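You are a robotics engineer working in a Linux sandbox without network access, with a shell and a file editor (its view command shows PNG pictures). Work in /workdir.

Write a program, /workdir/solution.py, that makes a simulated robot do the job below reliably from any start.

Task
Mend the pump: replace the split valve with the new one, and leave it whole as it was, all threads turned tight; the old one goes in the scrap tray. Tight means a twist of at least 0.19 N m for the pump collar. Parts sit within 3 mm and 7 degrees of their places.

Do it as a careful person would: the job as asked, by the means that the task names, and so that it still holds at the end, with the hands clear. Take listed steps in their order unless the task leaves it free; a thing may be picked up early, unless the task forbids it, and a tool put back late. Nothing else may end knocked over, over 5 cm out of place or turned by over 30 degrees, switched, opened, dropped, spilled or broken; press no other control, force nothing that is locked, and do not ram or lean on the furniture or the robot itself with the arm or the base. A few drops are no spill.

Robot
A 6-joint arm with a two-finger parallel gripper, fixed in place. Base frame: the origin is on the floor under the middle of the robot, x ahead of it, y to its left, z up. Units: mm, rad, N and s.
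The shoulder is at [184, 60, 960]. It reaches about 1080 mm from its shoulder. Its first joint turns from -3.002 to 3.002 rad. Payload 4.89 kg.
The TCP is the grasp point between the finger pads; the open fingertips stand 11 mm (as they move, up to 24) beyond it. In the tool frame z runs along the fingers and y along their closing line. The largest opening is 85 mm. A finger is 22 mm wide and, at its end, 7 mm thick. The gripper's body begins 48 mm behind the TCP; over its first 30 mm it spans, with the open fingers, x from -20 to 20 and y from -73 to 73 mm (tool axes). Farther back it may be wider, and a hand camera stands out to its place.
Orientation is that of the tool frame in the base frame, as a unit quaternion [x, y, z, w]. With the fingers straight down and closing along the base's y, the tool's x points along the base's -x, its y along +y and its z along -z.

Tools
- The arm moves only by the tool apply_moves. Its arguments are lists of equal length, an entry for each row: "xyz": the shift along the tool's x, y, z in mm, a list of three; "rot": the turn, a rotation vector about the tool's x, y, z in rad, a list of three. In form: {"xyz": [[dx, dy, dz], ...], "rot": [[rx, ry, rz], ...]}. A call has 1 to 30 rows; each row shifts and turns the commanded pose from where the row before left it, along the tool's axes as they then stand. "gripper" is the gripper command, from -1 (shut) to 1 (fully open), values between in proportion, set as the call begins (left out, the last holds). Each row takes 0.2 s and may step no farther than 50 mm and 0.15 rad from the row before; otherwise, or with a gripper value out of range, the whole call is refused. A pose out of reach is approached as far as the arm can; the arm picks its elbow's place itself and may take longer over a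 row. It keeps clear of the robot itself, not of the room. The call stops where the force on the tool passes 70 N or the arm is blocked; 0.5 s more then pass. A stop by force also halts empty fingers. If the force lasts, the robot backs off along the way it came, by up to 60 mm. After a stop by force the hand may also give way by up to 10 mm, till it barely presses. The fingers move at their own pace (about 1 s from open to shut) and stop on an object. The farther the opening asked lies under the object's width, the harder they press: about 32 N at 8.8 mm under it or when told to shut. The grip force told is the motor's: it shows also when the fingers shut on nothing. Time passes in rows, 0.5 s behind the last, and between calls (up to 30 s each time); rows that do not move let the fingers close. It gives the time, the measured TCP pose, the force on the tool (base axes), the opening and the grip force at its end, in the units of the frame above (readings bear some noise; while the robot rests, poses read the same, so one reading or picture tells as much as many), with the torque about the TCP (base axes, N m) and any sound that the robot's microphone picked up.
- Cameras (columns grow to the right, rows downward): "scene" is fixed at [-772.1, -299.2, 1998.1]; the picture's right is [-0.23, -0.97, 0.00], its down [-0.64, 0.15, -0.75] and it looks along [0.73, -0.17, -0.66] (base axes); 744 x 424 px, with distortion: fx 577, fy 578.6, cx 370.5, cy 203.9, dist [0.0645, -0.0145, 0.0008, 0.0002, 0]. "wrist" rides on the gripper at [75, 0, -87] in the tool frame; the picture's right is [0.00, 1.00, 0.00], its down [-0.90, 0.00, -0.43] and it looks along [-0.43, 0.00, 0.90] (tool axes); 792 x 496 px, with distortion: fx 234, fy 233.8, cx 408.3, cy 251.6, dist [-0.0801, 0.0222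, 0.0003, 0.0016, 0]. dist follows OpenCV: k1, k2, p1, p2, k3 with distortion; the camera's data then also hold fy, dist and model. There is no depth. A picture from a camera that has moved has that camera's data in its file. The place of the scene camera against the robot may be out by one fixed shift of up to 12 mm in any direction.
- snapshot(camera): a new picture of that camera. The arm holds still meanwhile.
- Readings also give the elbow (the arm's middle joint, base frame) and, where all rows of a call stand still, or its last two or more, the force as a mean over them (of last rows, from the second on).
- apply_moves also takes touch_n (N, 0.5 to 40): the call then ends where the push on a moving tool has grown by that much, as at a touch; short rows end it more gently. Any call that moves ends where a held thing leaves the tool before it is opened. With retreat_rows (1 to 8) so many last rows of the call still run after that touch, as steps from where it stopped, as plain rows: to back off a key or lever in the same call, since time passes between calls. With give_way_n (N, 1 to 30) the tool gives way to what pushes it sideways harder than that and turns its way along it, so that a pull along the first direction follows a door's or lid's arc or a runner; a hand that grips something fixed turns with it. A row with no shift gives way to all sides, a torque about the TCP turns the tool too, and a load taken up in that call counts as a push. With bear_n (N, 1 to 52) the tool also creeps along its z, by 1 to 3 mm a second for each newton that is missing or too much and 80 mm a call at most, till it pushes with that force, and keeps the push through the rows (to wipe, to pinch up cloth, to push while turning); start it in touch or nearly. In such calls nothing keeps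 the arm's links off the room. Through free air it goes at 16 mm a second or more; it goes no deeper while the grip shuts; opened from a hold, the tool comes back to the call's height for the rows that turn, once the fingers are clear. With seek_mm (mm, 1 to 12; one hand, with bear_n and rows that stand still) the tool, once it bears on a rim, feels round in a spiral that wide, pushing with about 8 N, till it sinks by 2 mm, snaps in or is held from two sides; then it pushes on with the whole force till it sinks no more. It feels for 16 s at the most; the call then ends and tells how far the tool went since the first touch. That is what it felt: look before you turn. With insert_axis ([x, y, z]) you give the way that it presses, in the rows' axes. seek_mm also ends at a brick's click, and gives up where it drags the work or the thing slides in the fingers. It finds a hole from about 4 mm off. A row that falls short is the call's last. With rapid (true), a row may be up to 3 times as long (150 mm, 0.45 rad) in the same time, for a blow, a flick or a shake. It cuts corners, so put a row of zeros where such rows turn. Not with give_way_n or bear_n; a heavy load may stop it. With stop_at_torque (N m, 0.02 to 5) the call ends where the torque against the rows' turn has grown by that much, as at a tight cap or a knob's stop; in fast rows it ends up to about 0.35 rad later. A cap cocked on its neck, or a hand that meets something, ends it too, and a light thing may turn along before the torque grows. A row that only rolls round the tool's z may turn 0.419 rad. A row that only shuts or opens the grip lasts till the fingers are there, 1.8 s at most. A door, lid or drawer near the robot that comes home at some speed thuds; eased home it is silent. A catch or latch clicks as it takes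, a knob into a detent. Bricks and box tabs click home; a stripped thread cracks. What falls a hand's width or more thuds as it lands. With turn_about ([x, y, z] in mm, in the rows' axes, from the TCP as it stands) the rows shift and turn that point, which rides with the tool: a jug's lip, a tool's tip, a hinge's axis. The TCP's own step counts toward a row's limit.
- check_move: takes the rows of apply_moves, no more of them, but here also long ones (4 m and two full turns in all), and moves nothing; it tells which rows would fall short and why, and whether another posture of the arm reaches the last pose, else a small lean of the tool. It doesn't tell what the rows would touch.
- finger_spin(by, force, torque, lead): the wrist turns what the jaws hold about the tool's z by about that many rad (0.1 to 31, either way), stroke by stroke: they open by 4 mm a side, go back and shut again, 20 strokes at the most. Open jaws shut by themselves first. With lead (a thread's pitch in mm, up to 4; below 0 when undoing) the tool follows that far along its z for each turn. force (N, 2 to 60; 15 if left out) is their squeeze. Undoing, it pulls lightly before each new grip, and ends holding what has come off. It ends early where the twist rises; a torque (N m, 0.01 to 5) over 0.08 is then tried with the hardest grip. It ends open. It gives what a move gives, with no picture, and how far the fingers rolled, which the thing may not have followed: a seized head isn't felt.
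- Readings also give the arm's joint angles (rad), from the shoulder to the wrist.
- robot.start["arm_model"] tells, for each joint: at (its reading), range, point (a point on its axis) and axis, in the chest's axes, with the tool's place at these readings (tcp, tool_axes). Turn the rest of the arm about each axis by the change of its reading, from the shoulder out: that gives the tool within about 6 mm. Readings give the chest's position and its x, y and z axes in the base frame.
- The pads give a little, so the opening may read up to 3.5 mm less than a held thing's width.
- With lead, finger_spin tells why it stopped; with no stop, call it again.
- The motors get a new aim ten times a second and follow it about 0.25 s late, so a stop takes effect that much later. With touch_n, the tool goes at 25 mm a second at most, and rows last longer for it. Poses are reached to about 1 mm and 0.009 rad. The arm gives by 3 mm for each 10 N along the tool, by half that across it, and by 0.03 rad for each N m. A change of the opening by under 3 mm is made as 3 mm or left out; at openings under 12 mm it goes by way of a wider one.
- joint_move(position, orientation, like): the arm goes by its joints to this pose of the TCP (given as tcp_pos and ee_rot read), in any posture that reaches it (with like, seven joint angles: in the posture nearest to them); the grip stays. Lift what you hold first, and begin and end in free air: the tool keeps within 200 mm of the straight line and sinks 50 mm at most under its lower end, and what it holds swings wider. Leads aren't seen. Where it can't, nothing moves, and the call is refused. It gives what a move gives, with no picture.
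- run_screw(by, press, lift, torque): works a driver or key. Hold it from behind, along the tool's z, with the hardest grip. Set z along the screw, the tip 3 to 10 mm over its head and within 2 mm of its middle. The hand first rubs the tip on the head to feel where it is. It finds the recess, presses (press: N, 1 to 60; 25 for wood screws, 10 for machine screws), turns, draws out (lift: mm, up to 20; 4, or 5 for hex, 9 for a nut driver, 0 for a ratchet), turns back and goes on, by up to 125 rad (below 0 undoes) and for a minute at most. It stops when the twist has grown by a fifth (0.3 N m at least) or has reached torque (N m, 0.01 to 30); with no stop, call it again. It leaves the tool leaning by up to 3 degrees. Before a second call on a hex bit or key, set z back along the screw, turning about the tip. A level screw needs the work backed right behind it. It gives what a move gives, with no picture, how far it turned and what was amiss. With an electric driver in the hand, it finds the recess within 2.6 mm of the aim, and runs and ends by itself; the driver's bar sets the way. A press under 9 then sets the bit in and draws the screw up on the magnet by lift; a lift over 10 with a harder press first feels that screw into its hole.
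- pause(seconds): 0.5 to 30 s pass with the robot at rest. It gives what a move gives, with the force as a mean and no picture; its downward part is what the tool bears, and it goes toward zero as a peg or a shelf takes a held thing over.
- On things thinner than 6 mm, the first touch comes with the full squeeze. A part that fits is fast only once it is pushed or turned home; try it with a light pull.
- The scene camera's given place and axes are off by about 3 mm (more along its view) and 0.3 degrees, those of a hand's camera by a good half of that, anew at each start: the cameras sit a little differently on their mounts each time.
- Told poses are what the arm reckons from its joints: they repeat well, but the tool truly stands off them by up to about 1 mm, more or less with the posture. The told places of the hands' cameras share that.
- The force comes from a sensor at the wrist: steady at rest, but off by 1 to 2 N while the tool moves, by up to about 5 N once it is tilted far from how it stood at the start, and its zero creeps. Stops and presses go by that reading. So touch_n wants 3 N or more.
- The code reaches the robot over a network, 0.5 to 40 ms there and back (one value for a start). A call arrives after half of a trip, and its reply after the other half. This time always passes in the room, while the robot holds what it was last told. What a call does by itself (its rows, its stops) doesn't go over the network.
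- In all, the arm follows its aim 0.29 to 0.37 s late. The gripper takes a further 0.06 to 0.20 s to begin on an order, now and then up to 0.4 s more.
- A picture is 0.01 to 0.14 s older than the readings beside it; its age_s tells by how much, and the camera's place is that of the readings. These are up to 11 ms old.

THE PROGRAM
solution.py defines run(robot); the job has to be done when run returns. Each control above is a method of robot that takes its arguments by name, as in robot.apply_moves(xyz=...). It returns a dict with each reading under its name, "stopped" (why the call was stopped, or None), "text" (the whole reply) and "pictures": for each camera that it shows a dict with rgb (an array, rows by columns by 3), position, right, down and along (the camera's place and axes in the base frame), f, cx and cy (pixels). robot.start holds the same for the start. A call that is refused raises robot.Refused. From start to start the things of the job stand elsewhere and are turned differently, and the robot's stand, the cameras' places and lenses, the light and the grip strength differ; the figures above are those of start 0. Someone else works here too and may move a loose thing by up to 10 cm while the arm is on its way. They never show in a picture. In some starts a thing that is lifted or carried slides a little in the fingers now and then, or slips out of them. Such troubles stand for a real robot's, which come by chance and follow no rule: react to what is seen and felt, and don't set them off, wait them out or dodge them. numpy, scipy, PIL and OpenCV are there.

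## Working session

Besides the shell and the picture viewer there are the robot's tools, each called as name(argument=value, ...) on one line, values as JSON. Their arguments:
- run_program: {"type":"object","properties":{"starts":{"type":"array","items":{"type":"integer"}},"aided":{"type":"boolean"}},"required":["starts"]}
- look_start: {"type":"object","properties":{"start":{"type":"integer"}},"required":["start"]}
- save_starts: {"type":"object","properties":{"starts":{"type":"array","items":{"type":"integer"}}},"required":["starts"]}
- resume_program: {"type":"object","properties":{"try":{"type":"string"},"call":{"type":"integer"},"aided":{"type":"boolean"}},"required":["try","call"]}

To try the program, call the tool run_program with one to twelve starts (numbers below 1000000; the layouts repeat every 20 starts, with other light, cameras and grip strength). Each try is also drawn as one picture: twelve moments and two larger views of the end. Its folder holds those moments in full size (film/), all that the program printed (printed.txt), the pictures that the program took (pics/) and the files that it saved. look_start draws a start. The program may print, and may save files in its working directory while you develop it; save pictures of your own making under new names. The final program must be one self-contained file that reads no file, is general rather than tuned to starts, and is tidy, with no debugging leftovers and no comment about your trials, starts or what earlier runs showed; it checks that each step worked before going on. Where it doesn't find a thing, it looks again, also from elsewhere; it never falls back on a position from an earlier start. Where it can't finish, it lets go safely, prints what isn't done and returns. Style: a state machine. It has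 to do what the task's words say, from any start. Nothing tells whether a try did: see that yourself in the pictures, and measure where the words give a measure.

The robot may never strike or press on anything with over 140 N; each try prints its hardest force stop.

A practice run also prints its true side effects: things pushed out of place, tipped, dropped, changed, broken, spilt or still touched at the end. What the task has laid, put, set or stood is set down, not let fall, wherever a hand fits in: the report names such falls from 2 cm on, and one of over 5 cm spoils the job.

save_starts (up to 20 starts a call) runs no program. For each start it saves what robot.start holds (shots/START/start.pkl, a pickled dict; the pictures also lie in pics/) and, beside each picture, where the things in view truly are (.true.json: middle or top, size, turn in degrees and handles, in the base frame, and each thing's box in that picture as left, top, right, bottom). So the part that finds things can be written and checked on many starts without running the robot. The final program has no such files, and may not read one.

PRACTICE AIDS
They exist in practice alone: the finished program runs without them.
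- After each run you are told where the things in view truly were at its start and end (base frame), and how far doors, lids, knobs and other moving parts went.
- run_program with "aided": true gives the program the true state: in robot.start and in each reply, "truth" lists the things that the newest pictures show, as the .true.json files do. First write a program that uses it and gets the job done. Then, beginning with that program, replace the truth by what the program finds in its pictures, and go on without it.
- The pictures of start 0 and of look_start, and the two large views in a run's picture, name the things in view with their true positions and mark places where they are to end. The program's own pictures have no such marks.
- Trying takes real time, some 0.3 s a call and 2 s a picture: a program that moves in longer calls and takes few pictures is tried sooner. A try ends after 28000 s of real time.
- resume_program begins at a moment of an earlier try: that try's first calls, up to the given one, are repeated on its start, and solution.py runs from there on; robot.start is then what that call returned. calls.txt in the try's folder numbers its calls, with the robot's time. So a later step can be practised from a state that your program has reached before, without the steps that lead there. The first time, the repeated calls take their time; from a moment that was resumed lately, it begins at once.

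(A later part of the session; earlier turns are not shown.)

```bash
cd /workdir/dev; cat p3_bench.py
```

```text
# ---------------------------------------------------------------- the parts and the table

UPRIGHT, LYING, INVERTED = "upright", "lying", "inverted"
Where = enum.Enum("Where", "SEATED LOOSE HELD MISSING")


def attitude(axis):
    return UPRIGHT if axis[2] > 0.8 else INVERTED if axis[2] < -0.8 else LYING


def sloping(slopes):
    """Axes of every bearing that rise at these angles."""
    return [np.cos(slope) * level(yaw) + np.sin(slope) * UP for slope in slopes for yaw in YAWS]


def in_frame(hand, pose):
    """A part's pose in the tool frame, once the fingers have centred it."""
    foot, axis = (pose.foot - hand.tcp) @ hand.rot, pose.axis @ hand.rot
    return Fit(foot * [1, 0, 1], unit(axis * [1, 0, 1]))


class Looks(collections.namedtuple("Looks", "shape colour share")):
    """A shape, a test for its colour, and the least share of its pixels that pass it."""

    def coloured(self, view, pose, usable):
        inside = view.mask(self.shape.slices(pose.foot, pose.axis)) & usable
        return self.colour(view)[inside].sum() / max(inside.sum(), 1)

    def matches(self, view, found, usable, least_score=1.0):
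        return (found.support > 0.62 and found.score > least_score
                and self.coloured(view, found, usable) > self.share)


class Part:
    """A loose part: how it looks, where to grip it, and where it is thought to be.

    crown is what shows of it in the pump, where that differs from its looks. seat
    is its foot's height over the table there, and entry that of the first rim
    which it passes on its way in. grips gives, for each way that it can rest, the
    height along it and the width at which it is gripped; bite is how far the
    fingertips go past that height. slope is its axis's rise when it lies; leans
    and hangs are the rises with which it can rest on the tray's rim and the barrel's.
    """

    def __init__(self, name, looks, crown=None, *, seat, entry, grips, bite,
                 slope=0.0, leans=(), hangs=()):
        self.name, self.looks, self.crown, self.shape = name, looks, crown or looks, looks.shape
        self.seat, self.entry, self.grips, self.bite = seat, entry, grips, bite
        self.slope, self.leans, self.hangs = slope, leans, hangs
        self.opening = 2 * self.shape.radius + 13
        self.narrowest = min(width for _, width in grips.values())
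        self.pose = None        # where it was last seen, put or lost
        self.where = Where.MISSING
        self.in_hand = None     # its pose in the tool frame, while it is held
        self.regrips = 0        # how often it was set down to mend a grip that had slid
        self.failed = []        # the orientations of grasps and pushes that left it where it is

    @property
    def seated(self):
        return self.where is Where.SEATED

    @property
    def known(self):
        return self.where in (Where.SEATED, Where.LOOSE)

    @property
    def middle(self):
        return self.pose.middle(self.shape)

    def solids(self, pose=None):
        pose = pose or self.pose
        return self.shape.slices(pose.foot, pose.axis)

    def held_at(self, hand):
        return Fit(hand.tcp + hand.rot @ self.in_hand.foot, hand.rot @ self.in_hand.axis)

    def resting_axes(self, way, across):
        """The axes, square to across, with which it rests in this way."""
        if way != LYING:
            return [UP if way == UPRIGHT else -UP]
        return [sign * np.cos(self.slope) * np.cross(UP, across) + np.sin(self.slope) * UP
                for sign in (1, -1)]

    def freedoms(self, axis):
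        return slide_and_swing(self.shape) if attitude(axis) == LYING else SLIDE


def pump_parts():
    def valve(name, colour, share):
        return Part(name, Looks(VALVE, colour, share), Looks(VALVE_TOP, colour, share),
                    seat=LID, entry=NECK_TOP, bite=6.2, grips={UPRIGHT: (22, 20), LYING: (13.5, 20)})

    return (Part("plunger", Looks(PLUNGER, is_red, 0.15),
                 seat=131, entry=161, bite=15.5, slope=0.131, leans=(-0.4, 0.55),
                 grips={UPRIGHT: (75, 40), LYING: (35, 29), INVERTED: (35, 29)}),
            Part("collar", Looks(COLLAR, is_black, 0.4),
                 seat=88, entry=161, bite=5.6, hangs=(0.84,),
                 grips={UPRIGHT: (13, 52), LYING: (13, 52), INVERTED: (6, 52)}),
            Part("barrel", Looks(BARREL, is_steel, 0.15), Looks(BARREL_MOUTH, is_dark, 0.6),
                 seat=NECK_TOP, entry=119, bite=15.6, slope=-0.075, leans=(-0.7, -0.47, 0.4, 0.6),
                 grips={UPRIGHT: (50, 30), LYING: (38, 30), INVERTED: (26, 30)}),
            valve("split valve", is_brown, 0.22),
            valve("new valve", is_blue, 0.5))


Tray = collections.namedtuple("Tray", "middle corners")
# Points on which a part may rest, the pixels that may surround it, and the axes it may have.
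Floor = collections.namedtuple("Floor", "cells backdrop axes")


class Bench:
    """The table round the pump, as a map of cells, and the things on it."""

    CELL, HALF = 4.0, 150
    LEVELS = (0, 12, 32, 60, 100, 150, 210)

    def __init__(self, pump, parts):
        self.pump, self.parts = pump, parts
        self.spout = self.tray = None
        steps = np.arange(-self.HALF, self.HALF + 1) * self.CELL
        self.offsets = np.dstack([*np.meshgrid(steps, steps), np.zeros((len(steps),) * 2)])
        self.radii = np.linalg.norm(self.offsets, axis=2)
        self.filled = np.full(self.radii.shape, CARD_TOP, np.float32)
        self.top = np.zeros(self.radii.shape, bool)
        self.clutter = self.filled

    @property
    def cells(self):
        return self.pump + self.offsets

    def index(self, points):
        """The columns and rows of the cells under these points."""
        steps = np.round((points - self.pump)[..., :2] / self.CELL).astype(np.int32)
        return np.clip(steps + self.HALF, 0, 2 * self.HALF)

    def under(self, layer, points):
        col, row = np.moveaxis(self.index(points), -1, 0)
        return layer[row, col]

    def footprint(self, points):
        layer = np.zeros(self.radii.shape, np.uint8)
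        return cv2.fillConvexPoly(layer, cv2.convexHull(self.index(points)), 1) > 0

    def spout_solids(self):
        boxes = () if self.spout is None else SPOUT_BOXES
        return [self.pump + grid(*box) @ frame(UP, level(self.spout)).T for box in boxes]

    def fixed_solids(self):
        """The tank with its neck and spout."""
        return TANK.slices(self.pump, UP) + NECK.slices(self.pump, UP) + self.spout_solids()

    def tray_solid(self):
        return np.vstack([self.tray.corners, self.tray.corners + TRAY_RIM * UP])

    def loose(self, but=None):
        return [part for part in self.parts if part.known and part is not but]

    def carve(self, view):
        """Clears the map of whatever the table shows through in this view."""
        small = [solid for part in self.loose() if not part.seated for solid in part.solids()]
        small += [self.tray_solid()] if self.tray else []
        through = (view.table | view.mask(small, grow=3)) & ~view.mask(self.fixed_solids(), grow=2)
        near = span(self.cells, view.eye) < 2.2 * (view.eye[2] - self.pump[2])
        for height in self.LEVELS:
            doubtful = near & (self.filled > height)
            free = view.sample(through, view.project(self.cells[doubtful] + height * UP))
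            self.filled[doubtful] = np.where(free, height, self.filled[doubtful])
        bare = cv2.morphologyEx((self.filled == 0).astype(np.uint8), cv2.MORPH_OPEN, np.ones((3, 3)))
        patches, _ = cv2.findContours(bare, cv2.RETR_EXTERNAL, cv2.CHAIN_APPROX_SIMPLE)
        if patches:
            hull = cv2.convexHull(max(patches, key=cv2.contourArea))
            self.top = cv2.fillConvexPoly(0 * bare, hull, 1) > 0
        aisle = (self.distance(self.top) < 60) & (span(self.cells, BASE) < span(self.pump, BASE))
        self.clutter = cv2.morphologyEx(np.where(aisle | (self.radii < 112), 0, self.filled),
                                        cv2.MORPH_OPEN, np.ones((3, 3)))

    def relief(self, but=None):
        """The height over the table of whatever stands on each cell."""
        relief = np.maximum(self.clutter, np.float32(LUG_TOP) * (self.radii < LUG_RADIUS))
        solids = self.fixed_solids() + [s for part in self.loose(but) for s in part.solids()]
        for part in self.parts:
            if part.where is Where.MISSING:    # it may be on its seat, or anywhere on the lid
                solids += part.solids(Fit(self.pump + part.seat * UP, UP))
                solids += TANK.slices(self.pump + part.shape.height * UP, UP)
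        if self.tray:
            rim = self.tray.corners + TRAY_RIM * UP
            solids += list(np.stack([rim, np.roll(rim, 1, axis=0)], axis=1))
        for solid in solids:
            covered = self.footprint(solid)
            relief[covered] = np.maximum(relief[covered], solid[:, 2].max() - self.pump[2])
        return relief

    def widened(self, relief, margin):
        size = 2 * round(margin / self.CELL) + 1
        return cv2.dilate(relief, cv2.getStructuringElement(cv2.MORPH_ELLIPSE, (size, size)))

    def depth(self, relief, points):
        """How far the deepest of these points lies under the relief."""
        return np.max(self.pump[2] + self.under(relief, points) - points[:, 2])

    def distance(self, mask):
        """How far each cell is from the nearest one outside the mask."""
        padded = np.pad(mask, 1).astype(np.uint8)
        return self.CELL * cv2.distanceTransform(padded, cv2.DIST_L2, 5)[1:-1, 1:-1]

    def free_spots(self, part):
        """Places to stand a part, the best first: roomy, near, and far from the edges."""
        room, inland = self.distance(self.relief(part) == 0), self.distance(self.top)
        radius = span(self.cells, BASE)
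        cost = (self.radii + 7 * np.maximum(105 - room, 0) + 4 * np.maximum(220 - inland, 0)
                + 3 * np.maximum(radius - 790, 0) + 3 * np.maximum(480 - radius, 0))
        cost[(room < 45) | (inland < 60)] = np.inf
        while np.isfinite(cost.min()):
            spot = self.cells[np.unravel_index(np.argmin(cost), cost.shape)]
            yield spot
            cost[span(self.cells, spot) < 70] = np.inf

    def floors(self, view, part):
        """The places where the part can come to rest, by name."""
        cells, radii, red = self.cells, self.radii, is_red(view)
        in_tray = self.footprint(self.tray.corners) if self.tray else np.zeros_like(self.top)
        by_rim = self.widened(np.float32(in_tray), 30) > (self.distance(in_tray) > 30)
        table = self.top & (radii > TANK.radius) & ~in_tray & (self.clutter < CARD_TOP)
        mirrored_hand = is_black(view) & part.looks.colour(view)
        axes = [axis for way in part.grips for yaw in YAWS[:12 if way == LYING else 1]
                for axis in part.resting_axes(way, level(yaw))]
        return {"table": Floor(cells[table], view.table, axes),
                "tray": Floor(cells[in_tray] + TRAY_FLOOR * UP, red, axes),
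                "rim": Floor(cells[by_rim] + 2 * UP, view.table | red, sloping(part.leans)),
                "lid": Floor(cells[(radii > 25) & (radii < 75)] + LID * UP, ~mirrored_hand, axes),
                "neck": Floor(cells[radii < NECK.radius] + NECK_TOP * UP, view.clear, axes),
                "barrel": Floor(cells[radii < 9] + HANG_LOW * UP, view.clear, sloping(part.hangs))}

    def sight_spout(self, views):
        """The bearing in which all views show the two edges of the spout's arm."""
        angles = np.linspace(0, 2 * np.pi, 180, endpoint=False)
        axes = np.array([frame(UP, level(angle)).T for angle in angles])
        points = self.pump + SPOUT_EDGES @ axes
        tangents = np.broadcast_to(axes[:, :1], points.shape)
        seen = [np.log1p(view.edge_strength(points, tangents, 1.0) / 0.04)
                * view.sample(view.clear, view.project(points)) for view in views]
        return angles[np.argmax(np.mean(seen, axis=(0, 2)))]

    def sight_tray(self, view):
        """The red box of the tray's size that stands on the table, or None."""
        red = is_red(view) & view.clear
        box = self.top.copy()
        for height in (0, TRAY_RIM):
            box &= view.sample(red, view.project(self.cells + height * UP))
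        box = cv2.morphologyEx(box.astype(np.uint8), cv2.MORPH_CLOSE, np.ones((3, 3)))
        for contour in cv2.findContours(box, cv2.RETR_EXTERNAL, cv2.CHAIN_APPROX_SIMPLE)[0]:
            centre, sides, angle = cv2.minAreaRect(contour)
            sides = (np.array(sides) + 1) * self.CELL
            if np.abs(np.sort(sides)[::-1] - TRAY_SIZE).max() < 16:
                size = TRAY_SIZE if sides[0] > sides[1] else TRAY_SIZE[::-1]
                corners = cv2.boxPoints((centre, tuple(size / self.CELL), angle))
                corners = self.pump + np.pad(corners - self.HALF, ((0, 0), (0, 1))) * self.CELL
                return Tray(corners.mean(axis=0), corners)
        return None

    def unclaimed(self, view, part, on_lid):
        """The pixels that neither the hand nor another known thing takes up."""
        solids = [solid for other in self.loose(part) for solid in other.solids()]
        solids += self.spout_solids() if on_lid else self.fixed_solids()
        return view.clear & ~view.mask(solids, grow=1)

    def confirm(self, view, part, reach):
        """The part's fit within reach of where it is thought to be, or None."""
        if part.seated:
            return self.sight_seated(view, part)
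        usable = self.unclaimed(view, part, part.middle[2] > self.pump[2] + LID)
        found = fit(view, part.shape, part.pose, part.freedoms(part.pose.axis), reach, usable)
        return found if part.looks.matches(view, found, usable, 0.8) else None

    def sight_seated(self, view, part):
        """The part's pose on its seat in the pump, or None if it does not show there."""
        seat, shape = self.pump + part.seat * UP, part.crown.shape
        found = fit(view, shape, Fit(seat, UP), 2 * SHIFT[2:], 4)
        found = fit(view, shape, found, SLIDE, 1)
        rise = found.foot[2] - seat[2]
        in_place = span(found.foot, seat) < 3.5 and -7 < rise < 9
        if in_place and part.crown.matches(view, found, view.clear):
            return Fit(seat + max(rise, 0) * UP, UP)
        return None

    def refresh(self, view):
        """Brings the map up to date, since a falling part may have knocked other things aside."""
        self.tray = self.sight_tray(view) or self.tray
        for part in self.loose():
            near = not part.seated and span(part.middle, view.tcp) < 200
            if near and not self.confirm(view, part, 6):
                found = next(self.search(view, part, part.middle, 120), None)
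                if found and found.support > 0.85:
                    part.pose = found
        self.carve(view)

    def search(self, view, part, near, radius):
        """Yields the part's likely poses within radius of near: its seat, then the clearest."""
        seated = span(near, self.pump) < radius and self.sight_seated(view, part)
        if seated:
            yield seated
        fits = []
        for floor in self.floors(view, part).values():
            cells = floor.cells[span(floor.cells, near) < radius]
            if len(cells) and floor.axes:
                fits += self.scan(view, part, floor._replace(cells=cells))
        yield from sorted(fits, key=Fit.clarity, reverse=True)

    def scan(self, view, part, floor):
        """Yields the fits of the part, in any attitude, where its colour shows over a floor."""
        shape, z = part.shape, floor.cells[:, 2].max(initial=self.pump[2])
        usable = self.unclaimed(view, part, z > self.pump[2] + TRAY_RIM)
        window = (int(35 / view.pixel_size(at_height(view.tcp, z))) | 1,) * 2
        density = cv2.blur((part.looks.colour(view) & usable).astype(np.float32), window)
        rough = []
        for axis in floor.axes:
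            feet = shape.rest(floor.cells, axis)
            feet = feet[view.sample(density, view.project(feet + axis * part.grips[UPRIGHT][0])) > 0.1]
            tiles = np.round(feet[:, :2] / 56) @ [1, 1000]
            for group in (feet[tiles == tile] for tile in np.unique(tiles)):
                start = Fit(group.mean(axis=0), axis)
                steps = (group - start.foot)[:, :2]
                rough.append(best_step(view, shape, start, SLIDE, steps, 2.0, usable))
        rough.sort(key=lambda found: -found.score * np.sqrt(found.shown))
        for pose in rough[:16]:
            found = fit(view, shape, pose, part.freedoms(pose.axis), 5, usable)
            solids = part.solids(found)
            ring = view.mask(solids, grow=7) & ~view.mask(solids, grow=2) & usable
            on_floor = floor.backdrop[ring].sum() > 0.5 * ring.sum()
            if on_floor and part.looks.matches(view, found, usable):
                yield found
```

```bash
cd /workdir/dev; cat p4_hand.py
```

```text
# ---------------------------------------------------------------- handling parts

PLAIN_TILTS = (0.0, -0.1, -0.2, 0.1, 0.2)
FAR_TILTS = (-0.35, -0.5, -0.65, 0.35, 0.5)
TURNING_TILTS = (-0.61, 0.61, -0.78, 0.78)
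MAX_TILT = 1.1
MAX_REGRIPS = 3
CRAMPED = 12.0     # the cost of a grasp for which the part is better moved first
BLOCKED = 30.0     # the cost of one in which the hand may well meet something
HOVER = 25.0       # mm between the fingertips and a part, or a part and its place
HEADROOM = 18.0    # mm over whatever the hand or its load passes
CLEAR = 250.0      # the TCP over the table, with the fingertips above the whole pump

Grasp = collections.namedtuple("Grasp", "across tilt turning")


def deepest_bite(height, tilt):
    """How far tilted fingertips may go past a point at this height over a floor."""
    return (height - 2.5 - 11 * abs(np.sin(tilt))) / np.cos(tilt)


def grasp_pose(part, grasp, pose=None):
    """The hand's pose for a grasp, its closing line level and square to the part's axis."""
    pose = pose or part.pose
    way, across = attitude(pose.axis), grasp.across
    height, width = part.grips[way]
    over_floor = part.shape.rest(STILL, pose.axis)[2] + height * pose.axis[2]
    bite = min(part.bite if way == UPRIGHT else 12, deepest_bite(over_floor, grasp.tilt))
    if way == LYING:
        across = unit(np.cross(UP, pose.axis) * (np.cross(UP, pose.axis) @ across))
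        if grasp.turning:
            bite = min(bite, deepest_bite(height, np.pi / 2 - abs(grasp.tilt)))
    rot = frame(-UP, np.cross(across, -UP)) @ turn(grasp.tilt * TOOL_Y)
    return Pose(pose.foot + height * pose.axis + (bite - fingertip(width)) * rot[:, 2], rot)


def placing_pose(in_hand, foot, axis, across):
    """The hand's pose that brings a held part to this foot and axis."""
    rot = frame(axis, across) @ frame(in_hand.axis, TOOL_Y).T
    return Pose(foot - rot @ in_hand.foot, rot)


class Planner:
    """Chooses grasps and placings for one part among the things on the table."""

    MARGINS = ((4, 40.0), (12, 1.5), (28, 0.5))    # mm of room, and the cost of lacking it

    def __init__(self, bench, part):
        self.bench, self.part = bench, part
        relief = bench.relief(but=part)
        self.reliefs = [bench.widened(relief, margin) for margin, _ in self.MARGINS]

    def cost(self, pose, in_pump=False, shut=False):
        """How awkward a pose of the hand is: leaning, cramped, or with its view blocked."""
        tilt = np.arccos(np.clip(-pose.rot[2, 2], -1, 1))
        if tilt > MAX_TILT or not reachable(pose):
            return np.inf
        cost = tilt + 0.2 * abs(roll_of(pose))
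        if in_pump:
            return cost
        points = hand_points(pose, 0 if shut else self.part.opening)
        if self.bench.pump[2] > points[:, 2].min():
            return np.inf
        sight_line = np.linspace(pose.tcp + 12 * pose.rot[:, 2], pose.tcp + pose.rot @ CAMERA, 12)
        cost += 4 * (self.bench.depth(self.reliefs[1], sight_line) > 0)
        depths = [self.bench.depth(relief, points) for relief in self.reliefs]
        return cost + sum(weight * np.clip(depth / 20, 0, 1 + depth / 200)
                          for depth, (_, weight) in zip(depths, self.MARGINS) if depth > 0)

    def staleness(self, rot):
        """The added cost of an orientation like those of attempts that have failed."""
        return 8 * sum(np.trace(failed.T @ rot) > 2.6 for failed in self.part.failed)

    def grasps(self, tilts, turning=False):
        """The possible grasps at these tilts, as (cost, grasp), the cheapest first."""
        axis = self.part.pose.axis
        lines = [level(yaw) for yaw in YAWS] if attitude(axis) != LYING else \
            [sign * unit(np.cross(UP, axis)) for sign in (1, -1)]
        options = []
        for across, tilt in itertools.product(lines, tilts):
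            grasp = Grasp(across, tilt, turning)
            pose = grasp_pose(self.part, grasp)
            options.append((self.cost(pose, self.part.seated) + self.staleness(pose.rot), grasp))
        return sorted((o for o in options if np.isfinite(o[0])), key=lambda o: o[0])

    def regrasping(self, pose):
        """The cost of the next grasp in this pose: slanting to stand the part up, else plain."""
        if attitude(pose.axis) == LYING:
            grasps = [Grasp(np.cross(pose.axis, UP), -0.78, True)]
        else:
            grasps = [Grasp(level(yaw), tilt, False) for yaw in YAWS[::3] for tilt in (0.0, -0.2)]
        return min(20, *(self.cost(grasp_pose(self.part, grasp, pose)) for grasp in grasps))

    def placing(self, in_hand, point, way, in_pump=False):
        """The cheapest (cost, axis, closing line) to rest the held part on a point."""
        options = []
        for across in map(level, YAWS):
            for axis in self.part.resting_axes(way, across):
                foot = self.part.shape.rest(point, axis)
                cost = self.cost(placing_pose(in_hand, foot, axis, across), in_pump)
                if way == LYING and np.isfinite(cost):
                    cost += self.regrasping(Fit(foot, axis))
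                options.append((cost, axis, across))
        return min(options, key=lambda option: option[0])

    def parking(self, in_hand, way):
        """The cheapest (cost, spot) at which to rest the held part on the table."""
        options = []
        for rank, spot in zip(range(4), self.bench.free_spots(self.part)):
            later = self.regrasping(Fit(spot, UP)) if way == UPRIGHT else 0.0
            options.append((self.placing(in_hand, spot, way)[0] + later + 0.6 * rank, spot))
        return min(options, key=lambda option: option[0], default=(np.inf, None))

    def rearrangement(self):
        """The (cost, grasp, attitude) of a move that leaves the part easier to grip from above."""
        way = attitude(self.part.pose.axis)
        moves = [(PLAIN_TILTS + FAR_TILTS, way, 6.0)]
        if way != UPRIGHT:
            moves.append((TURNING_TILTS, UPRIGHT if way == LYING else LYING, 0.0))
        options = []
        for tilts, then, penalty in moves:
            for cost, grasp in self.grasps(tilts, turning=then != way)[:12 if way == LYING else 4]:
                in_hand = in_frame(grasp_pose(self.part, grasp), self.part.pose)
                options.append((cost + penalty + self.parking(in_hand, then)[0], grasp, then))
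        return min(options, key=lambda option: option[0], default=(np.inf, None, None))

    def push(self):
        """The first and last pose of shut fingers that push the part to where there is room."""
        bench, middle, points = self.bench, self.part.middle, np.vstack(self.part.solids())
        room = np.minimum(bench.distance((self.reliefs[0] <= LUG_TOP) & bench.top), 100)
        options = []
        for way, roll in itertools.product(map(level, YAWS), np.linspace(-2.4, 2.4, 9)):
            behind = np.max((middle - points) @ way) + 20
            tip = at_height(middle - behind * way, points[:, 2].min() + 11)
            rot = viewpoint(tip, roll).rot
            tcp = tip - fingertip(0) * rot[:, 2]
            poses = [Pose(tcp + step * way, rot) for step in np.linspace(0, 70, 6)]
            cost = sum(self.cost(pose, shut=True) for pose in poses) / 2
            gain = bench.under(room, middle + np.outer((25, 50), way)).sum()
            options.append((cost + self.staleness(frame(UP, way)) - 0.2 * gain, poses[0], poses[-1]))
        cost, first, last = min(options, key=lambda option: option[0])
        if not np.isfinite(cost):
            raise Mishap(f"the {self.part.name} is out of reach")
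        return first, last


class Handler:
    """Looks for parts, picks them up, carries them and sets them down."""

    def __init__(self, robot):
        self.arm = Arm(robot)
        self.bench = None
        self.camera_shift = STILL
        self.close_rolls = itertools.cycle((0.7, -1.4, 2.4, -0.7, 1.5, -2.4, 0.3))

    def look(self):
        return self.arm.look(self.camera_shift)

    def look_from(self, point, height, roll=0.0):
        goal = viewpoint(at_height(point, self.bench.pump[2] + height), roll)
        self.travel(viewpoint(at_height(point, self.clear_height(goal, goal)), roll))
        return self.look()

    def look_around(self, point):
        """Views from over a point, and then from all round it."""
        yield self.look_from(point, 170)
        outwards = bearing(point - BASE)
        for distance, angle in itertools.product((130, 300, 460), (np.pi, 2.2, -2.2, 1.1, -1.1)):
            place = point + distance * level(outwards + angle)
            if self.bench.under(self.bench.distance(self.bench.top), place) > 40:
                yield self.look_from(place, 260)

    def clear_height(self, start, goal):
        """The height at which the hand and its load pass over everything between two poses."""
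        relief, held = self.bench.widened(self.bench.relief(), 16), self.arm.held
        z = max(start.tcp[2], goal.tcp[2])
        for _ in range(3):
            points = []
            for pose in sweep(start, goal, z, 12):
                points.append(hand_points(pose, self.arm.opening))
                points += held.solids(held.held_at(pose)) if held else []
            lack = self.bench.depth(relief, np.vstack(points)) + HEADROOM
            if lack < 2:
                break
            z += lack
        return z

    def travel(self, goal):
        """Goes over everything to a pose, feeling its way down where things are near."""
        above = raised(goal, self.clear_height(goal, goal) - goal.tcp[2])
        self.arm.cross(above, self.clear_height(self.arm.aim, above))
        if above.tcp[2] > goal.tcp[2] and self.arm.feel(goal, step=5, force=6):
            raise Mishap("something is in the hand's way")

    def locate(self, part):
        """Finds the part at its last place, or else farther afield and then again close up."""
        bench, decoys = self.bench, []
        near = part.middle if part.pose else bench.pump
        for number, view in enumerate(self.look_around(near)):
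            found = part.known and bench.confirm(view, part, 8)
            if not found:
                part.where = Where.MISSING
                bench.refresh(view)
                guesses = bench.search(view, part, near, 700 if number else 180)
                found = self.sift(part, guesses, decoys)
            if found:
                part.pose = found
                seated = attitude(found.axis) == UPRIGHT and span(found.foot, bench.pump) < 6
                part.where = Where.SEATED if seated else Where.LOOSE
                if span(part.middle, near) > 15:
                    part.failed.clear()
                return
        raise Mishap(f"the {part.name} is not in sight")

    def sift(self, part, guesses, decoys):
        """Follows up each guess until one is the part; the others are noted as decoys."""
        for guess in guesses:
            place = guess.middle(part.shape)
            if all(np.linalg.norm(place - decoy) > 30 for decoy in decoys):
                found = self.follow_up(part, place)
                if found:
                    return found
                decoys.append(place)
        return None

    def follow_up(self, part, place):
        """The part's fit near a guessed place, if two views from different sides agree on it."""
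        for roll in itertools.islice(self.close_rolls, 3):
            view = self.look_from(place, 140, roll)
            self.bench.refresh(view)
            found = next(self.bench.search(view, part, place, 60), None)
            if found:
                place, before = found.middle(part.shape), place
                if np.linalg.norm(place - before) < 12:
                    return found
        return None

    def recheck(self, part, reach):
        """Looks again at a part that is about to be gripped or has just been let go."""
        found = self.bench.confirm(self.look(), part, reach)
        if not found:
            part.where = Where.MISSING
            raise Mishap(f"the {part.name} is not where it was")
        part.pose = found

    def over(self, part, pose):
        """The pose raised till the open fingertips hover over the part."""
        top = max(solid[:, 2].max() for solid in part.solids())
        return raised(pose, top + HOVER - hand_points(pose, part.opening)[:, 2].min())

    def pick(self, part, grasp):
        arm = self.arm
        arm.open_to(part.opening)
        part.failed.append(grasp_pose(part, grasp).rot)
        self.travel(self.over(part, grasp_pose(part, grasp)))
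        if not part.seated:
            self.recheck(part, 6)
            arm.adjust(self.over(part, grasp_pose(part, grasp)))
        goal = grasp_pose(part, grasp)
        if arm.feel(goal, step=5, force=6):
            shortfall = arm.pose.tcp[2] - goal.tcp[2]
            if shortfall > 4:
                part.where = Where.MISSING
                raise Mishap(f"something is in the way of the {part.name}")
            part.pose.foot = part.pose.foot + (shortfall + 2) * UP
        if not part.seated:
            self.recheck(part, 4)
        arm.adjust(grasp_pose(part, grasp))
        arm.shut()
        self.take_hold(part)
        part.failed.clear()

    def take_hold(self, part):
        """Checks that the shut fingers have the part, and lifts it clear of its place."""
        arm, where = self.arm, part.where
        if not arm.holds(part):
            part.where = Where.MISSING
            raise Mishap(f"the fingers missed the {part.name}")
        lift = self.bench.pump[2] + part.entry - part.pose.foot[2] if part.seated else 0.0
        arm.held, part.where, part.in_hand = part, Where.HELD, in_frame(arm.pose, part.pose)
        start = arm.aim
        if arm.feel(raised(start, lift + 12), step=5, force=20):
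            arm.feel(start, force=10)
            arm.open_to(part.opening)
            part.where = where
            raise Mishap(f"the {part.name} is stuck")

    def nudge(self, part, first, last):
        """Pushes the part aside with the shut fingers."""
        arm = self.arm
        part.failed.append(frame(UP, last.tcp - first.tcp))
        arm.shut()
        self.travel(self.over(part, first))
        if not arm.feel(first, step=5, force=6):
            arm.feel(last, step=4, force=10)
        part.where = Where.MISSING
        self.clear_hand()

    def fetch(self, part, ways=(UPRIGHT,)):
        """Ends with the part gripped from above, as it rests in one of these ways."""
        for _ in range(6):
            if not part.seated:
                self.locate(part)
            planner = Planner(self.bench, part)
            plain = planner.grasps(PLAIN_TILTS) if attitude(part.pose.axis) in ways else []
            if plain and (part.seated or plain[0][0] < CRAMPED):
                self.pick(part, plain[0][1])
                return
            cost, grasp, then = planner.rearrangement()
            if cost < (BLOCKED if part.failed else np.inf):
                self.pick(part, grasp)
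                self.park(part, then)
            else:
                self.nudge(part, *planner.push())
        raise Mishap(f"the {part.name} cannot be gripped from above")

    def has_slid(self, part, view):
        """Whether the part has slid in the fingers; if so, measures how it sits now."""
        hand, shape = self.arm.pose, part.shape
        expected = part.held_at(hand)

        def slide(feet, axes):
            shifts = feet - expected.foot
            ends = np.stack([shifts, shifts + (axes - expected.axis) * shape.height])
            return np.linalg.norm(ends, axis=-1).max(axis=0)

        def unlikeliness(feet, axes):
            rise = (feet - expected.foot + (axes - expected.axis) * shape.height / 2) @ UP
            return 0.06 * (np.log1p(slide(feet, axes) ** 2) + np.maximum(rise - 1, 0))

        x, y, z = hand.rot.T
        freedoms = np.array([np.r_[x, STILL], np.r_[z, STILL], np.r_[STILL, y * 1.2 / shape.height]])
        found = fit(view, shape, expected, freedoms, 15, np.ones(view.size, bool), unlikeliness)
        if found.support < 0.5 or slide(found.foot, found.axis) < 2.5:
            return False
        part.in_hand = in_frame(hand, found)
        return True

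    def bring(self, part, point, way, hover, in_pump=False):
        """Carries the part to hover over a point; returns the pose that rests it there."""
        cost, axis, across = Planner(self.bench, part).placing(part.in_hand, point, way, in_pump)
        if not np.isfinite(cost):
            raise Mishap(f"the {part.name} cannot be brought to its place")
        foot = part.shape.rest(point, axis)
        self.travel(raised(placing_pose(part.in_hand, foot, axis, across), hover))
        view = self.look()
        if self.has_slid(part, view) and in_pump and part.regrips < MAX_REGRIPS:
            part.regrips += 1
            raise Mishap(f"the {part.name} has slid in the fingers")
        pose = placing_pose(part.in_hand, foot, axis, across)
        self.arm.adjust(raised(pose, hover))
        return pose, view

    def set_down(self, part, pose):
        """Lowers the part from over a pose until it touches, and lets go of it there."""
        arm = self.arm
        if not arm.feel(raised(pose, -15)) or arm.pose.tcp[2] > pose.tcp[2] + 17:
            raise Mishap(f"the {part.name} did not come to rest where it should")
        self.let_go(part, raised(arm.pose, pose.tcp[2] - arm.pose.tcp[2]))

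    def let_go(self, part, pose):
        part.pose, part.where = part.held_at(pose), Where.LOOSE
        self.arm.open_to(part.opening)
        self.arm.follow([self.over(part, self.arm.aim)], 15)

    def park(self, part, way=UPRIGHT):
        """Sets the held part down on a free spot of the table."""
        _, spot = Planner(self.bench, part).parking(part.in_hand, way)
        if spot is None:
            raise Mishap(f"there is no room for the {part.name}")
        pose, _ = self.bring(part, spot, way, HOVER)
        self.set_down(part, pose)
        self.recheck(part, 8)

    def insert(self, part, height):
        """Lowers the held part into the pump until its foot is at this height over the table."""
        arm = self.arm
        pose, _ = self.bring(part, self.bench.pump + height * UP, UPRIGHT,
                             part.entry - height + 12, in_pump=True)
        for coaxing in (None, {}, {"seek_mm": 3}, {"seek_mm": 5}):
            if coaxing is not None:
                arm.press(8, **coaxing)
                pose = Pose(at_height(arm.pose.tcp, pose.tcp[2]), pose.rot)
            arm.feel(raised(pose, -12), step=3)
            if arm.pose.tcp[2] < pose.tcp[2] + 4:
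                return pose
        raise Mishap(f"the {part.name} does not go home")

    def rise(self, height):
        """Feels its way up until the TCP is at least this high over the table."""
        aim, z = self.arm.aim, self.bench.pump[2] + height
        if aim.tcp[2] < z:
            goal = drawn_in(at_height(aim.tcp, z), aim.rot[:, 2], roll_of(aim))
            self.arm.feel(goal, step=5, force=15)

    def clear_hand(self):
        """Sets down whatever is held, opens the fingers and rises clear."""
        arm = self.arm
        if arm.held:
            self.rise(CLEAR)
            self.park(arm.held, attitude(arm.held.held_at(arm.pose).axis))
        if arm.squeeze > 2:
            arm.open_to(arm.opening + 13)
        if self.bench:
            self.rise(CLEAR)
```

```bash
cd /workdir/dev; cat p5_job.py
```

```text
# ---------------------------------------------------------------- the job

class State(enum.Enum):
    FIND_PUMP = "find the pump"
    MEASURE_PUMP = "measure the pump"
    SURVEY = "find the scrap tray and the new valve"
    PLUNGER_OUT = "take the plunger out"
    COLLAR_OFF = "unscrew the collar"
    BARREL_OFF = "lift the barrel off"
    SCRAP_VALVE = "put the split valve in the scrap tray"
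    VALVE_IN = "fit the new valve"
    BARREL_ON = "put the barrel back"
    COLLAR_ON = "put the collar back"
    TIGHTEN = "tighten the collar"
    PLUNGER_IN = "put the plunger back"
    CHECK = "check the finished work"
    DONE = "done"


MAX_ATTEMPTS = 9            # at any one state
PITCH = 2.0
LOOSE_COLLAR = 94.5         # its foot over the table while it rests on the thread
PALM_ON_BARREL = 113.0      # the TCP over the table when the palm meets the barrel's top
OVER_BARREL = 200.0         # the same with the fingertips well above the barrel
COLLAR_GRIP = 28.0          # the TCP over the foot of the gripped collar
SPIN_TORQUE, PROOF_TORQUE = 0.36, 0.3    # N m


def weighting(axis, along, across):
    """The least-squares weight of a point with these errors along an axis and across it."""
    return np.eye(3) / across + np.outer(axis, axis) * (1 / along - 1 / across)


class Job(Handler):
    """The state machine. Each state's method does its step, checks it and names the next."""

    def __init__(self, robot):
        super().__init__(robot)
        self.parts = pump_parts()
        self.plunger, self.collar, self.barrel, self.old_valve, self.new_valve = self.parts
        self.views = []
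        self.sightings = []
        self.felt_height = None
        self.attempts = collections.Counter()

    def run(self):
        state, troubled = State.FIND_PUMP, False
        while state is not State.DONE and self.attempts[state] < MAX_ATTEMPTS:
            self.attempts[state] += 1
            try:
                if troubled:
                    self.clear_hand()
                troubled = False
                state = getattr(self, state.name.lower())()
            except (Mishap, self.arm.robot.Refused) as mishap:
                print(f"Trying to {state.value}: {mishap}.")
                troubled = True
        if state is State.DONE:
            print("The pump is mended and the split valve is in the scrap tray.")
        else:
            self.give_up(state)

    def give_up(self, state):
        try:
            self.clear_hand()
        except (Mishap, self.arm.robot.Refused) as mishap:
            print(f"While letting go: {mishap}.")
        steps = list(State)
        print("Not done:", "; ".join(step.value for step in steps[steps.index(state):-1]) + ".")

    def find_pump(self):
        """Looks down from places round the robot, farther and farther to either side."""
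        ahead = bearing(self.arm.robot.start["tcp_pos"] - BASE)
        width = 2 + self.attempts[State.FIND_PUMP]
        angles = [ahead + 0.45 * step for step in sorted(range(-width, width + 1), key=abs)]
        for radius, angle in itertools.product((680, 560), (a for a in angles if abs(a) < 2.7)):
            self.arm.cross(viewpoint(at_height(BASE + radius * level(angle), WORKTOP + 380), lean=0.2))
            self.views = [self.look()]
            found = sight_pump(self.views[0])
            if found and found.support > 0.7 and found.score > 1.3:
                self.bench = Bench(found.foot, self.parts)
                return State.MEASURE_PUMP
        raise Mishap("the pump is not in sight")

    def measure_pump(self):
        """Views the pump from over its knob at several rolls, which also places the camera."""
        for clearance, roll in ((75, 0.0), (42, 2.1), (42, -2.1), (42, 0.0)):
            self.arm.cross(viewpoint(self.bench.pump + (PUMP.height + clearance) * UP, roll))
            view = self.arm.look()
            found = fit_pump(view, self.bench.pump - view.rot @ self.camera_shift, 8)
            self.views.append(view)
            if found.support > 0.65:
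                self.sightings.append((view, fit(view, KNOB, found, SLIDE, 0).foot))
                self.place_pump()
        if len(self.sightings) < 3:
            raise Mishap("the pump cannot be made out")
        self.bench.spout = self.bench.sight_spout([view for view, _ in self.sightings])
        for part in (self.plunger, self.collar, self.barrel, self.old_valve):
            self.mark_seated(part, part.seat)
        return State.SURVEY

    def place_pump(self):
        """Solves for the pump's foot and the camera's shift on its mount, by least squares."""
        along = self.sightings[0][0].axes[2] @ self.sightings[0][0].rot
        rows, values = [np.hstack([np.zeros((3, 3)), weighting(along, 4.0, 1.5)])], [STILL]
        for view, foot in self.sightings:
            weight = weighting(unit(foot + PUMP.height * UP - view.eye), 1.5, 0.3)
            rows.append(weight @ np.hstack([np.eye(3), -view.rot]))
            values.append(weight @ foot)
        if self.felt_height:
            rows.append([np.r_[UP, STILL] / 0.1])
            values.append([self.felt_height / 0.1])
        solution = np.linalg.lstsq(np.vstack(rows), np.concatenate(values), rcond=None)[0]
        moved = solution[:3] - self.bench.pump
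        self.bench.pump, self.camera_shift = solution[:3], solution[3:]
        for part in self.bench.loose():
            part.pose.foot = part.pose.foot + (moved if part.seated else moved * UP)

    def mark_seated(self, part, height):
        part.pose, part.where = Fit(self.bench.pump + height * UP, UP), Where.SEATED

    def survey(self):
        bench, valve = self.bench, self.new_valve
        for view in self.views:
            bench.carve(view)
        for view in itertools.chain(self.views[::-1], self.look_round_pump()):
            bench.carve(view)
            bench.tray = bench.tray or bench.sight_tray(view)
            fits = () if valve.known else bench.scan(view, valve, bench.floors(view, valve)["table"])
            found = max(fits, key=Fit.clarity, default=None)
            if found and found.support > 0.85:
                valve.pose, valve.where = found, Where.LOOSE
            if bench.tray and valve.known:
                for earlier in self.views:
                    bench.carve(earlier)
                self.views.clear()
                return State.PLUNGER_OUT
        raise Mishap("the scrap tray or the new valve is not in sight")

    def look_round_pump(self):
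        """Views from beside the pump and from before it."""
        front = self.bench.spout + np.pi
        for distance, angle in itertools.product((200, 340), (1.2, -1.2, 0.0)):
            self.arm.cross(viewpoint(self.bench.pump + distance * level(front + angle) + 320 * UP))
            self.views.append(self.look())
            yield self.views[-1]

    def plunger_out(self):
        self.fetch(self.plunger)
        self.park(self.plunger)
        return State.COLLAR_OFF

    def collar_off(self):
        if not self.collar.seated:
            self.locate(self.collar)
        if self.collar.seated:
            self.unscrew()
        else:
            self.fetch(self.collar)
        self.park(self.collar)
        return State.BARREL_OFF

    def reach_collar(self):
        """Lowers the open fingers round the collar, feeling the pump's height with the palm."""
        arm, pump = self.arm, self.bench.pump
        arm.open_to(self.collar.opening)
        self.travel(viewpoint(pump + OVER_BARREL * UP))
        if arm.feel(viewpoint(pump + (PALM_ON_BARREL + 14) * UP), step=5, force=6):
            raise Mishap("something is in the way of the collar")
        if not arm.feel(viewpoint(pump + (PALM_ON_BARREL - 12) * UP), step=2):
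            raise Mishap("the barrel is not under the palm")
        self.felt_height = arm.pose.tcp[2] - PALM_ON_BARREL
        self.place_pump()
        arm.move(viewpoint(self.collar.pose.foot + COLLAR_GRIP * UP))

    def unscrew(self):
        """Ends with the collar in the hand, clear of the barrel."""
        arm = self.arm
        self.reach_collar()
        for _ in range(4):
            arm.spin(by=-12, lead=-PITCH)
            if arm.holds(self.collar):
                break
        else:
            arm.move(viewpoint(self.bench.pump + (LOOSE_COLLAR + COLLAR_GRIP) * UP, roll_of(arm.aim)))
            arm.shut()
        self.mark_seated(self.collar, arm.pose.tcp[2] - COLLAR_GRIP - self.bench.pump[2])
        self.take_hold(self.collar)

    def barrel_off(self):
        self.fetch(self.barrel)
        self.park(self.barrel)
        return State.SCRAP_VALVE

    def find_tray(self):
        for view in self.look_around(self.bench.tray.middle):
            tray = self.bench.sight_tray(view)
            if tray:
                self.bench.tray = tray
                return view
        raise Mishap("the scrap tray is not in sight")

    def valve_is_scrapped(self):
        """Whether the split valve shows inside the tray."""
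        view, valve = self.find_tray(), self.old_valve
        found = (self.bench.confirm(view, valve, 8)
                 or next(self.bench.search(view, valve, self.bench.tray.middle, 80), None))
        if found:
            valve.pose = found
        valve.where = Where.LOOSE if found else Where.MISSING
        inside = self.bench.footprint(self.bench.tray.corners)
        return valve.known and self.bench.under(inside, valve.middle)

    def scrap_valve(self):
        """A valve that has fallen into the tray is set down anew, if the fingers can get at it."""
        valve = self.old_valve
        if self.attempts[State.SCRAP_VALVE] < 5 or not self.valve_is_scrapped():
            self.fetch(valve, (UPRIGHT, LYING))
            self.find_tray()
            floor = at_height(self.bench.tray.middle, self.bench.pump[2] + TRAY_FLOOR)
            pose, view = self.bring(valve, floor, attitude(valve.pose.axis), 12)
            around = view.project(floor + 24 * np.array([level(yaw) for yaw in YAWS]))
            if view.sample(is_red(view), around).sum() < 0.8 * view.sample(view.clear, around).sum():
                raise Mishap("the scrap tray is not where it was")
            self.set_down(valve, pose)
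            if not self.valve_is_scrapped():
                raise Mishap("the split valve is not in the scrap tray")
        return State.CHECK if self.plunger.seated else State.VALVE_IN

    def install(self, part):
        """Fetches a part, seats it in the pump, and looks whether it has stayed there."""
        self.fetch(part)
        self.let_go(part, self.insert(part, part.seat))
        self.mark_seated(part, part.seat)
        self.recheck(part, 2)

    def valve_in(self):
        self.install(self.new_valve)
        return State.BARREL_ON

    def barrel_on(self):
        self.install(self.barrel)
        return State.COLLAR_ON

    def collar_on(self):
        self.fetch(self.collar)
        self.insert(self.collar, LOOSE_COLLAR)
        self.arm.press(5)
        self.arm.held = None
        self.mark_seated(self.collar, LOOSE_COLLAR)
        return State.TIGHTEN

    def tighten(self):
        arm, collar = self.arm, self.collar
        if not collar.seated:
            return State.COLLAR_ON
        if not arm.holds(collar):
            self.reach_collar()
        for _ in range(5):
            arm.spin(by=24, lead=PITCH, torque=SPIN_TORQUE)
            if "twist" in str(arm.stopped) and self.collar_is_tight():
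                break
        else:
            raise Mishap("the collar does not come tight")
        self.mark_seated(collar, self.feel_collar())
        if collar.pose.foot[2] > self.bench.pump[2] + collar.seat + 2.5:
            self.unscrew()
            raise Mishap("the collar came tight before it was home")
        arm.move(viewpoint(self.bench.pump + OVER_BARREL * UP))
        return State.PLUNGER_IN

    def collar_is_tight(self):
        """Grips the collar anew and tries whether it withstands the proof torque."""
        arm = self.arm
        lowest = self.bench.pump + (self.collar.seat + COLLAR_GRIP) * UP
        grip = at_height(lowest, max(lowest[2], arm.pose.tcp[2]))
        arm.open_to(self.collar.opening)
        arm.cross(viewpoint(grip))
        arm.shut()
        turning = [viewpoint(grip, roll) for roll in np.linspace(0.02, 0.5, 25)]
        tight = arm.follow(turning, 5, stop_at_torque=PROOF_TORQUE) and "torque grew" in arm.stopped
        arm.open_to(self.collar.opening)
        return tight

    def feel_collar(self):
        """The height of the collar's foot over the table, felt with the fingertips on its top."""
        arm, opening = self.arm, 38.0
        home = self.bench.pump + (self.collar.seat + COLLAR.height + fingertip(opening)) * UP
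        arm.move(viewpoint(home + 16 * UP))
        arm.open_to(opening)
        if not arm.feel(viewpoint(home - 8 * UP), step=2):
            self.collar.where = Where.MISSING
            raise Mishap("the collar is not on the pump")
        return self.collar.seat + arm.pose.tcp[2] - home[2]

    def plunger_in(self):
        self.install(self.plunger)
        return State.CHECK

    def check(self):
        if not self.valve_is_scrapped():
            return State.SCRAP_VALVE
        view = self.look_from(self.bench.pump, PUMP.height + 75)
        found = fit_pump(view, self.bench.pump, 4)
        if found.support < 0.65 or np.linalg.norm(found.foot - self.bench.pump) > 8:
            raise Mishap("the pump does not look whole")
        return State.DONE


def run(robot):
    Job(robot).run()
```

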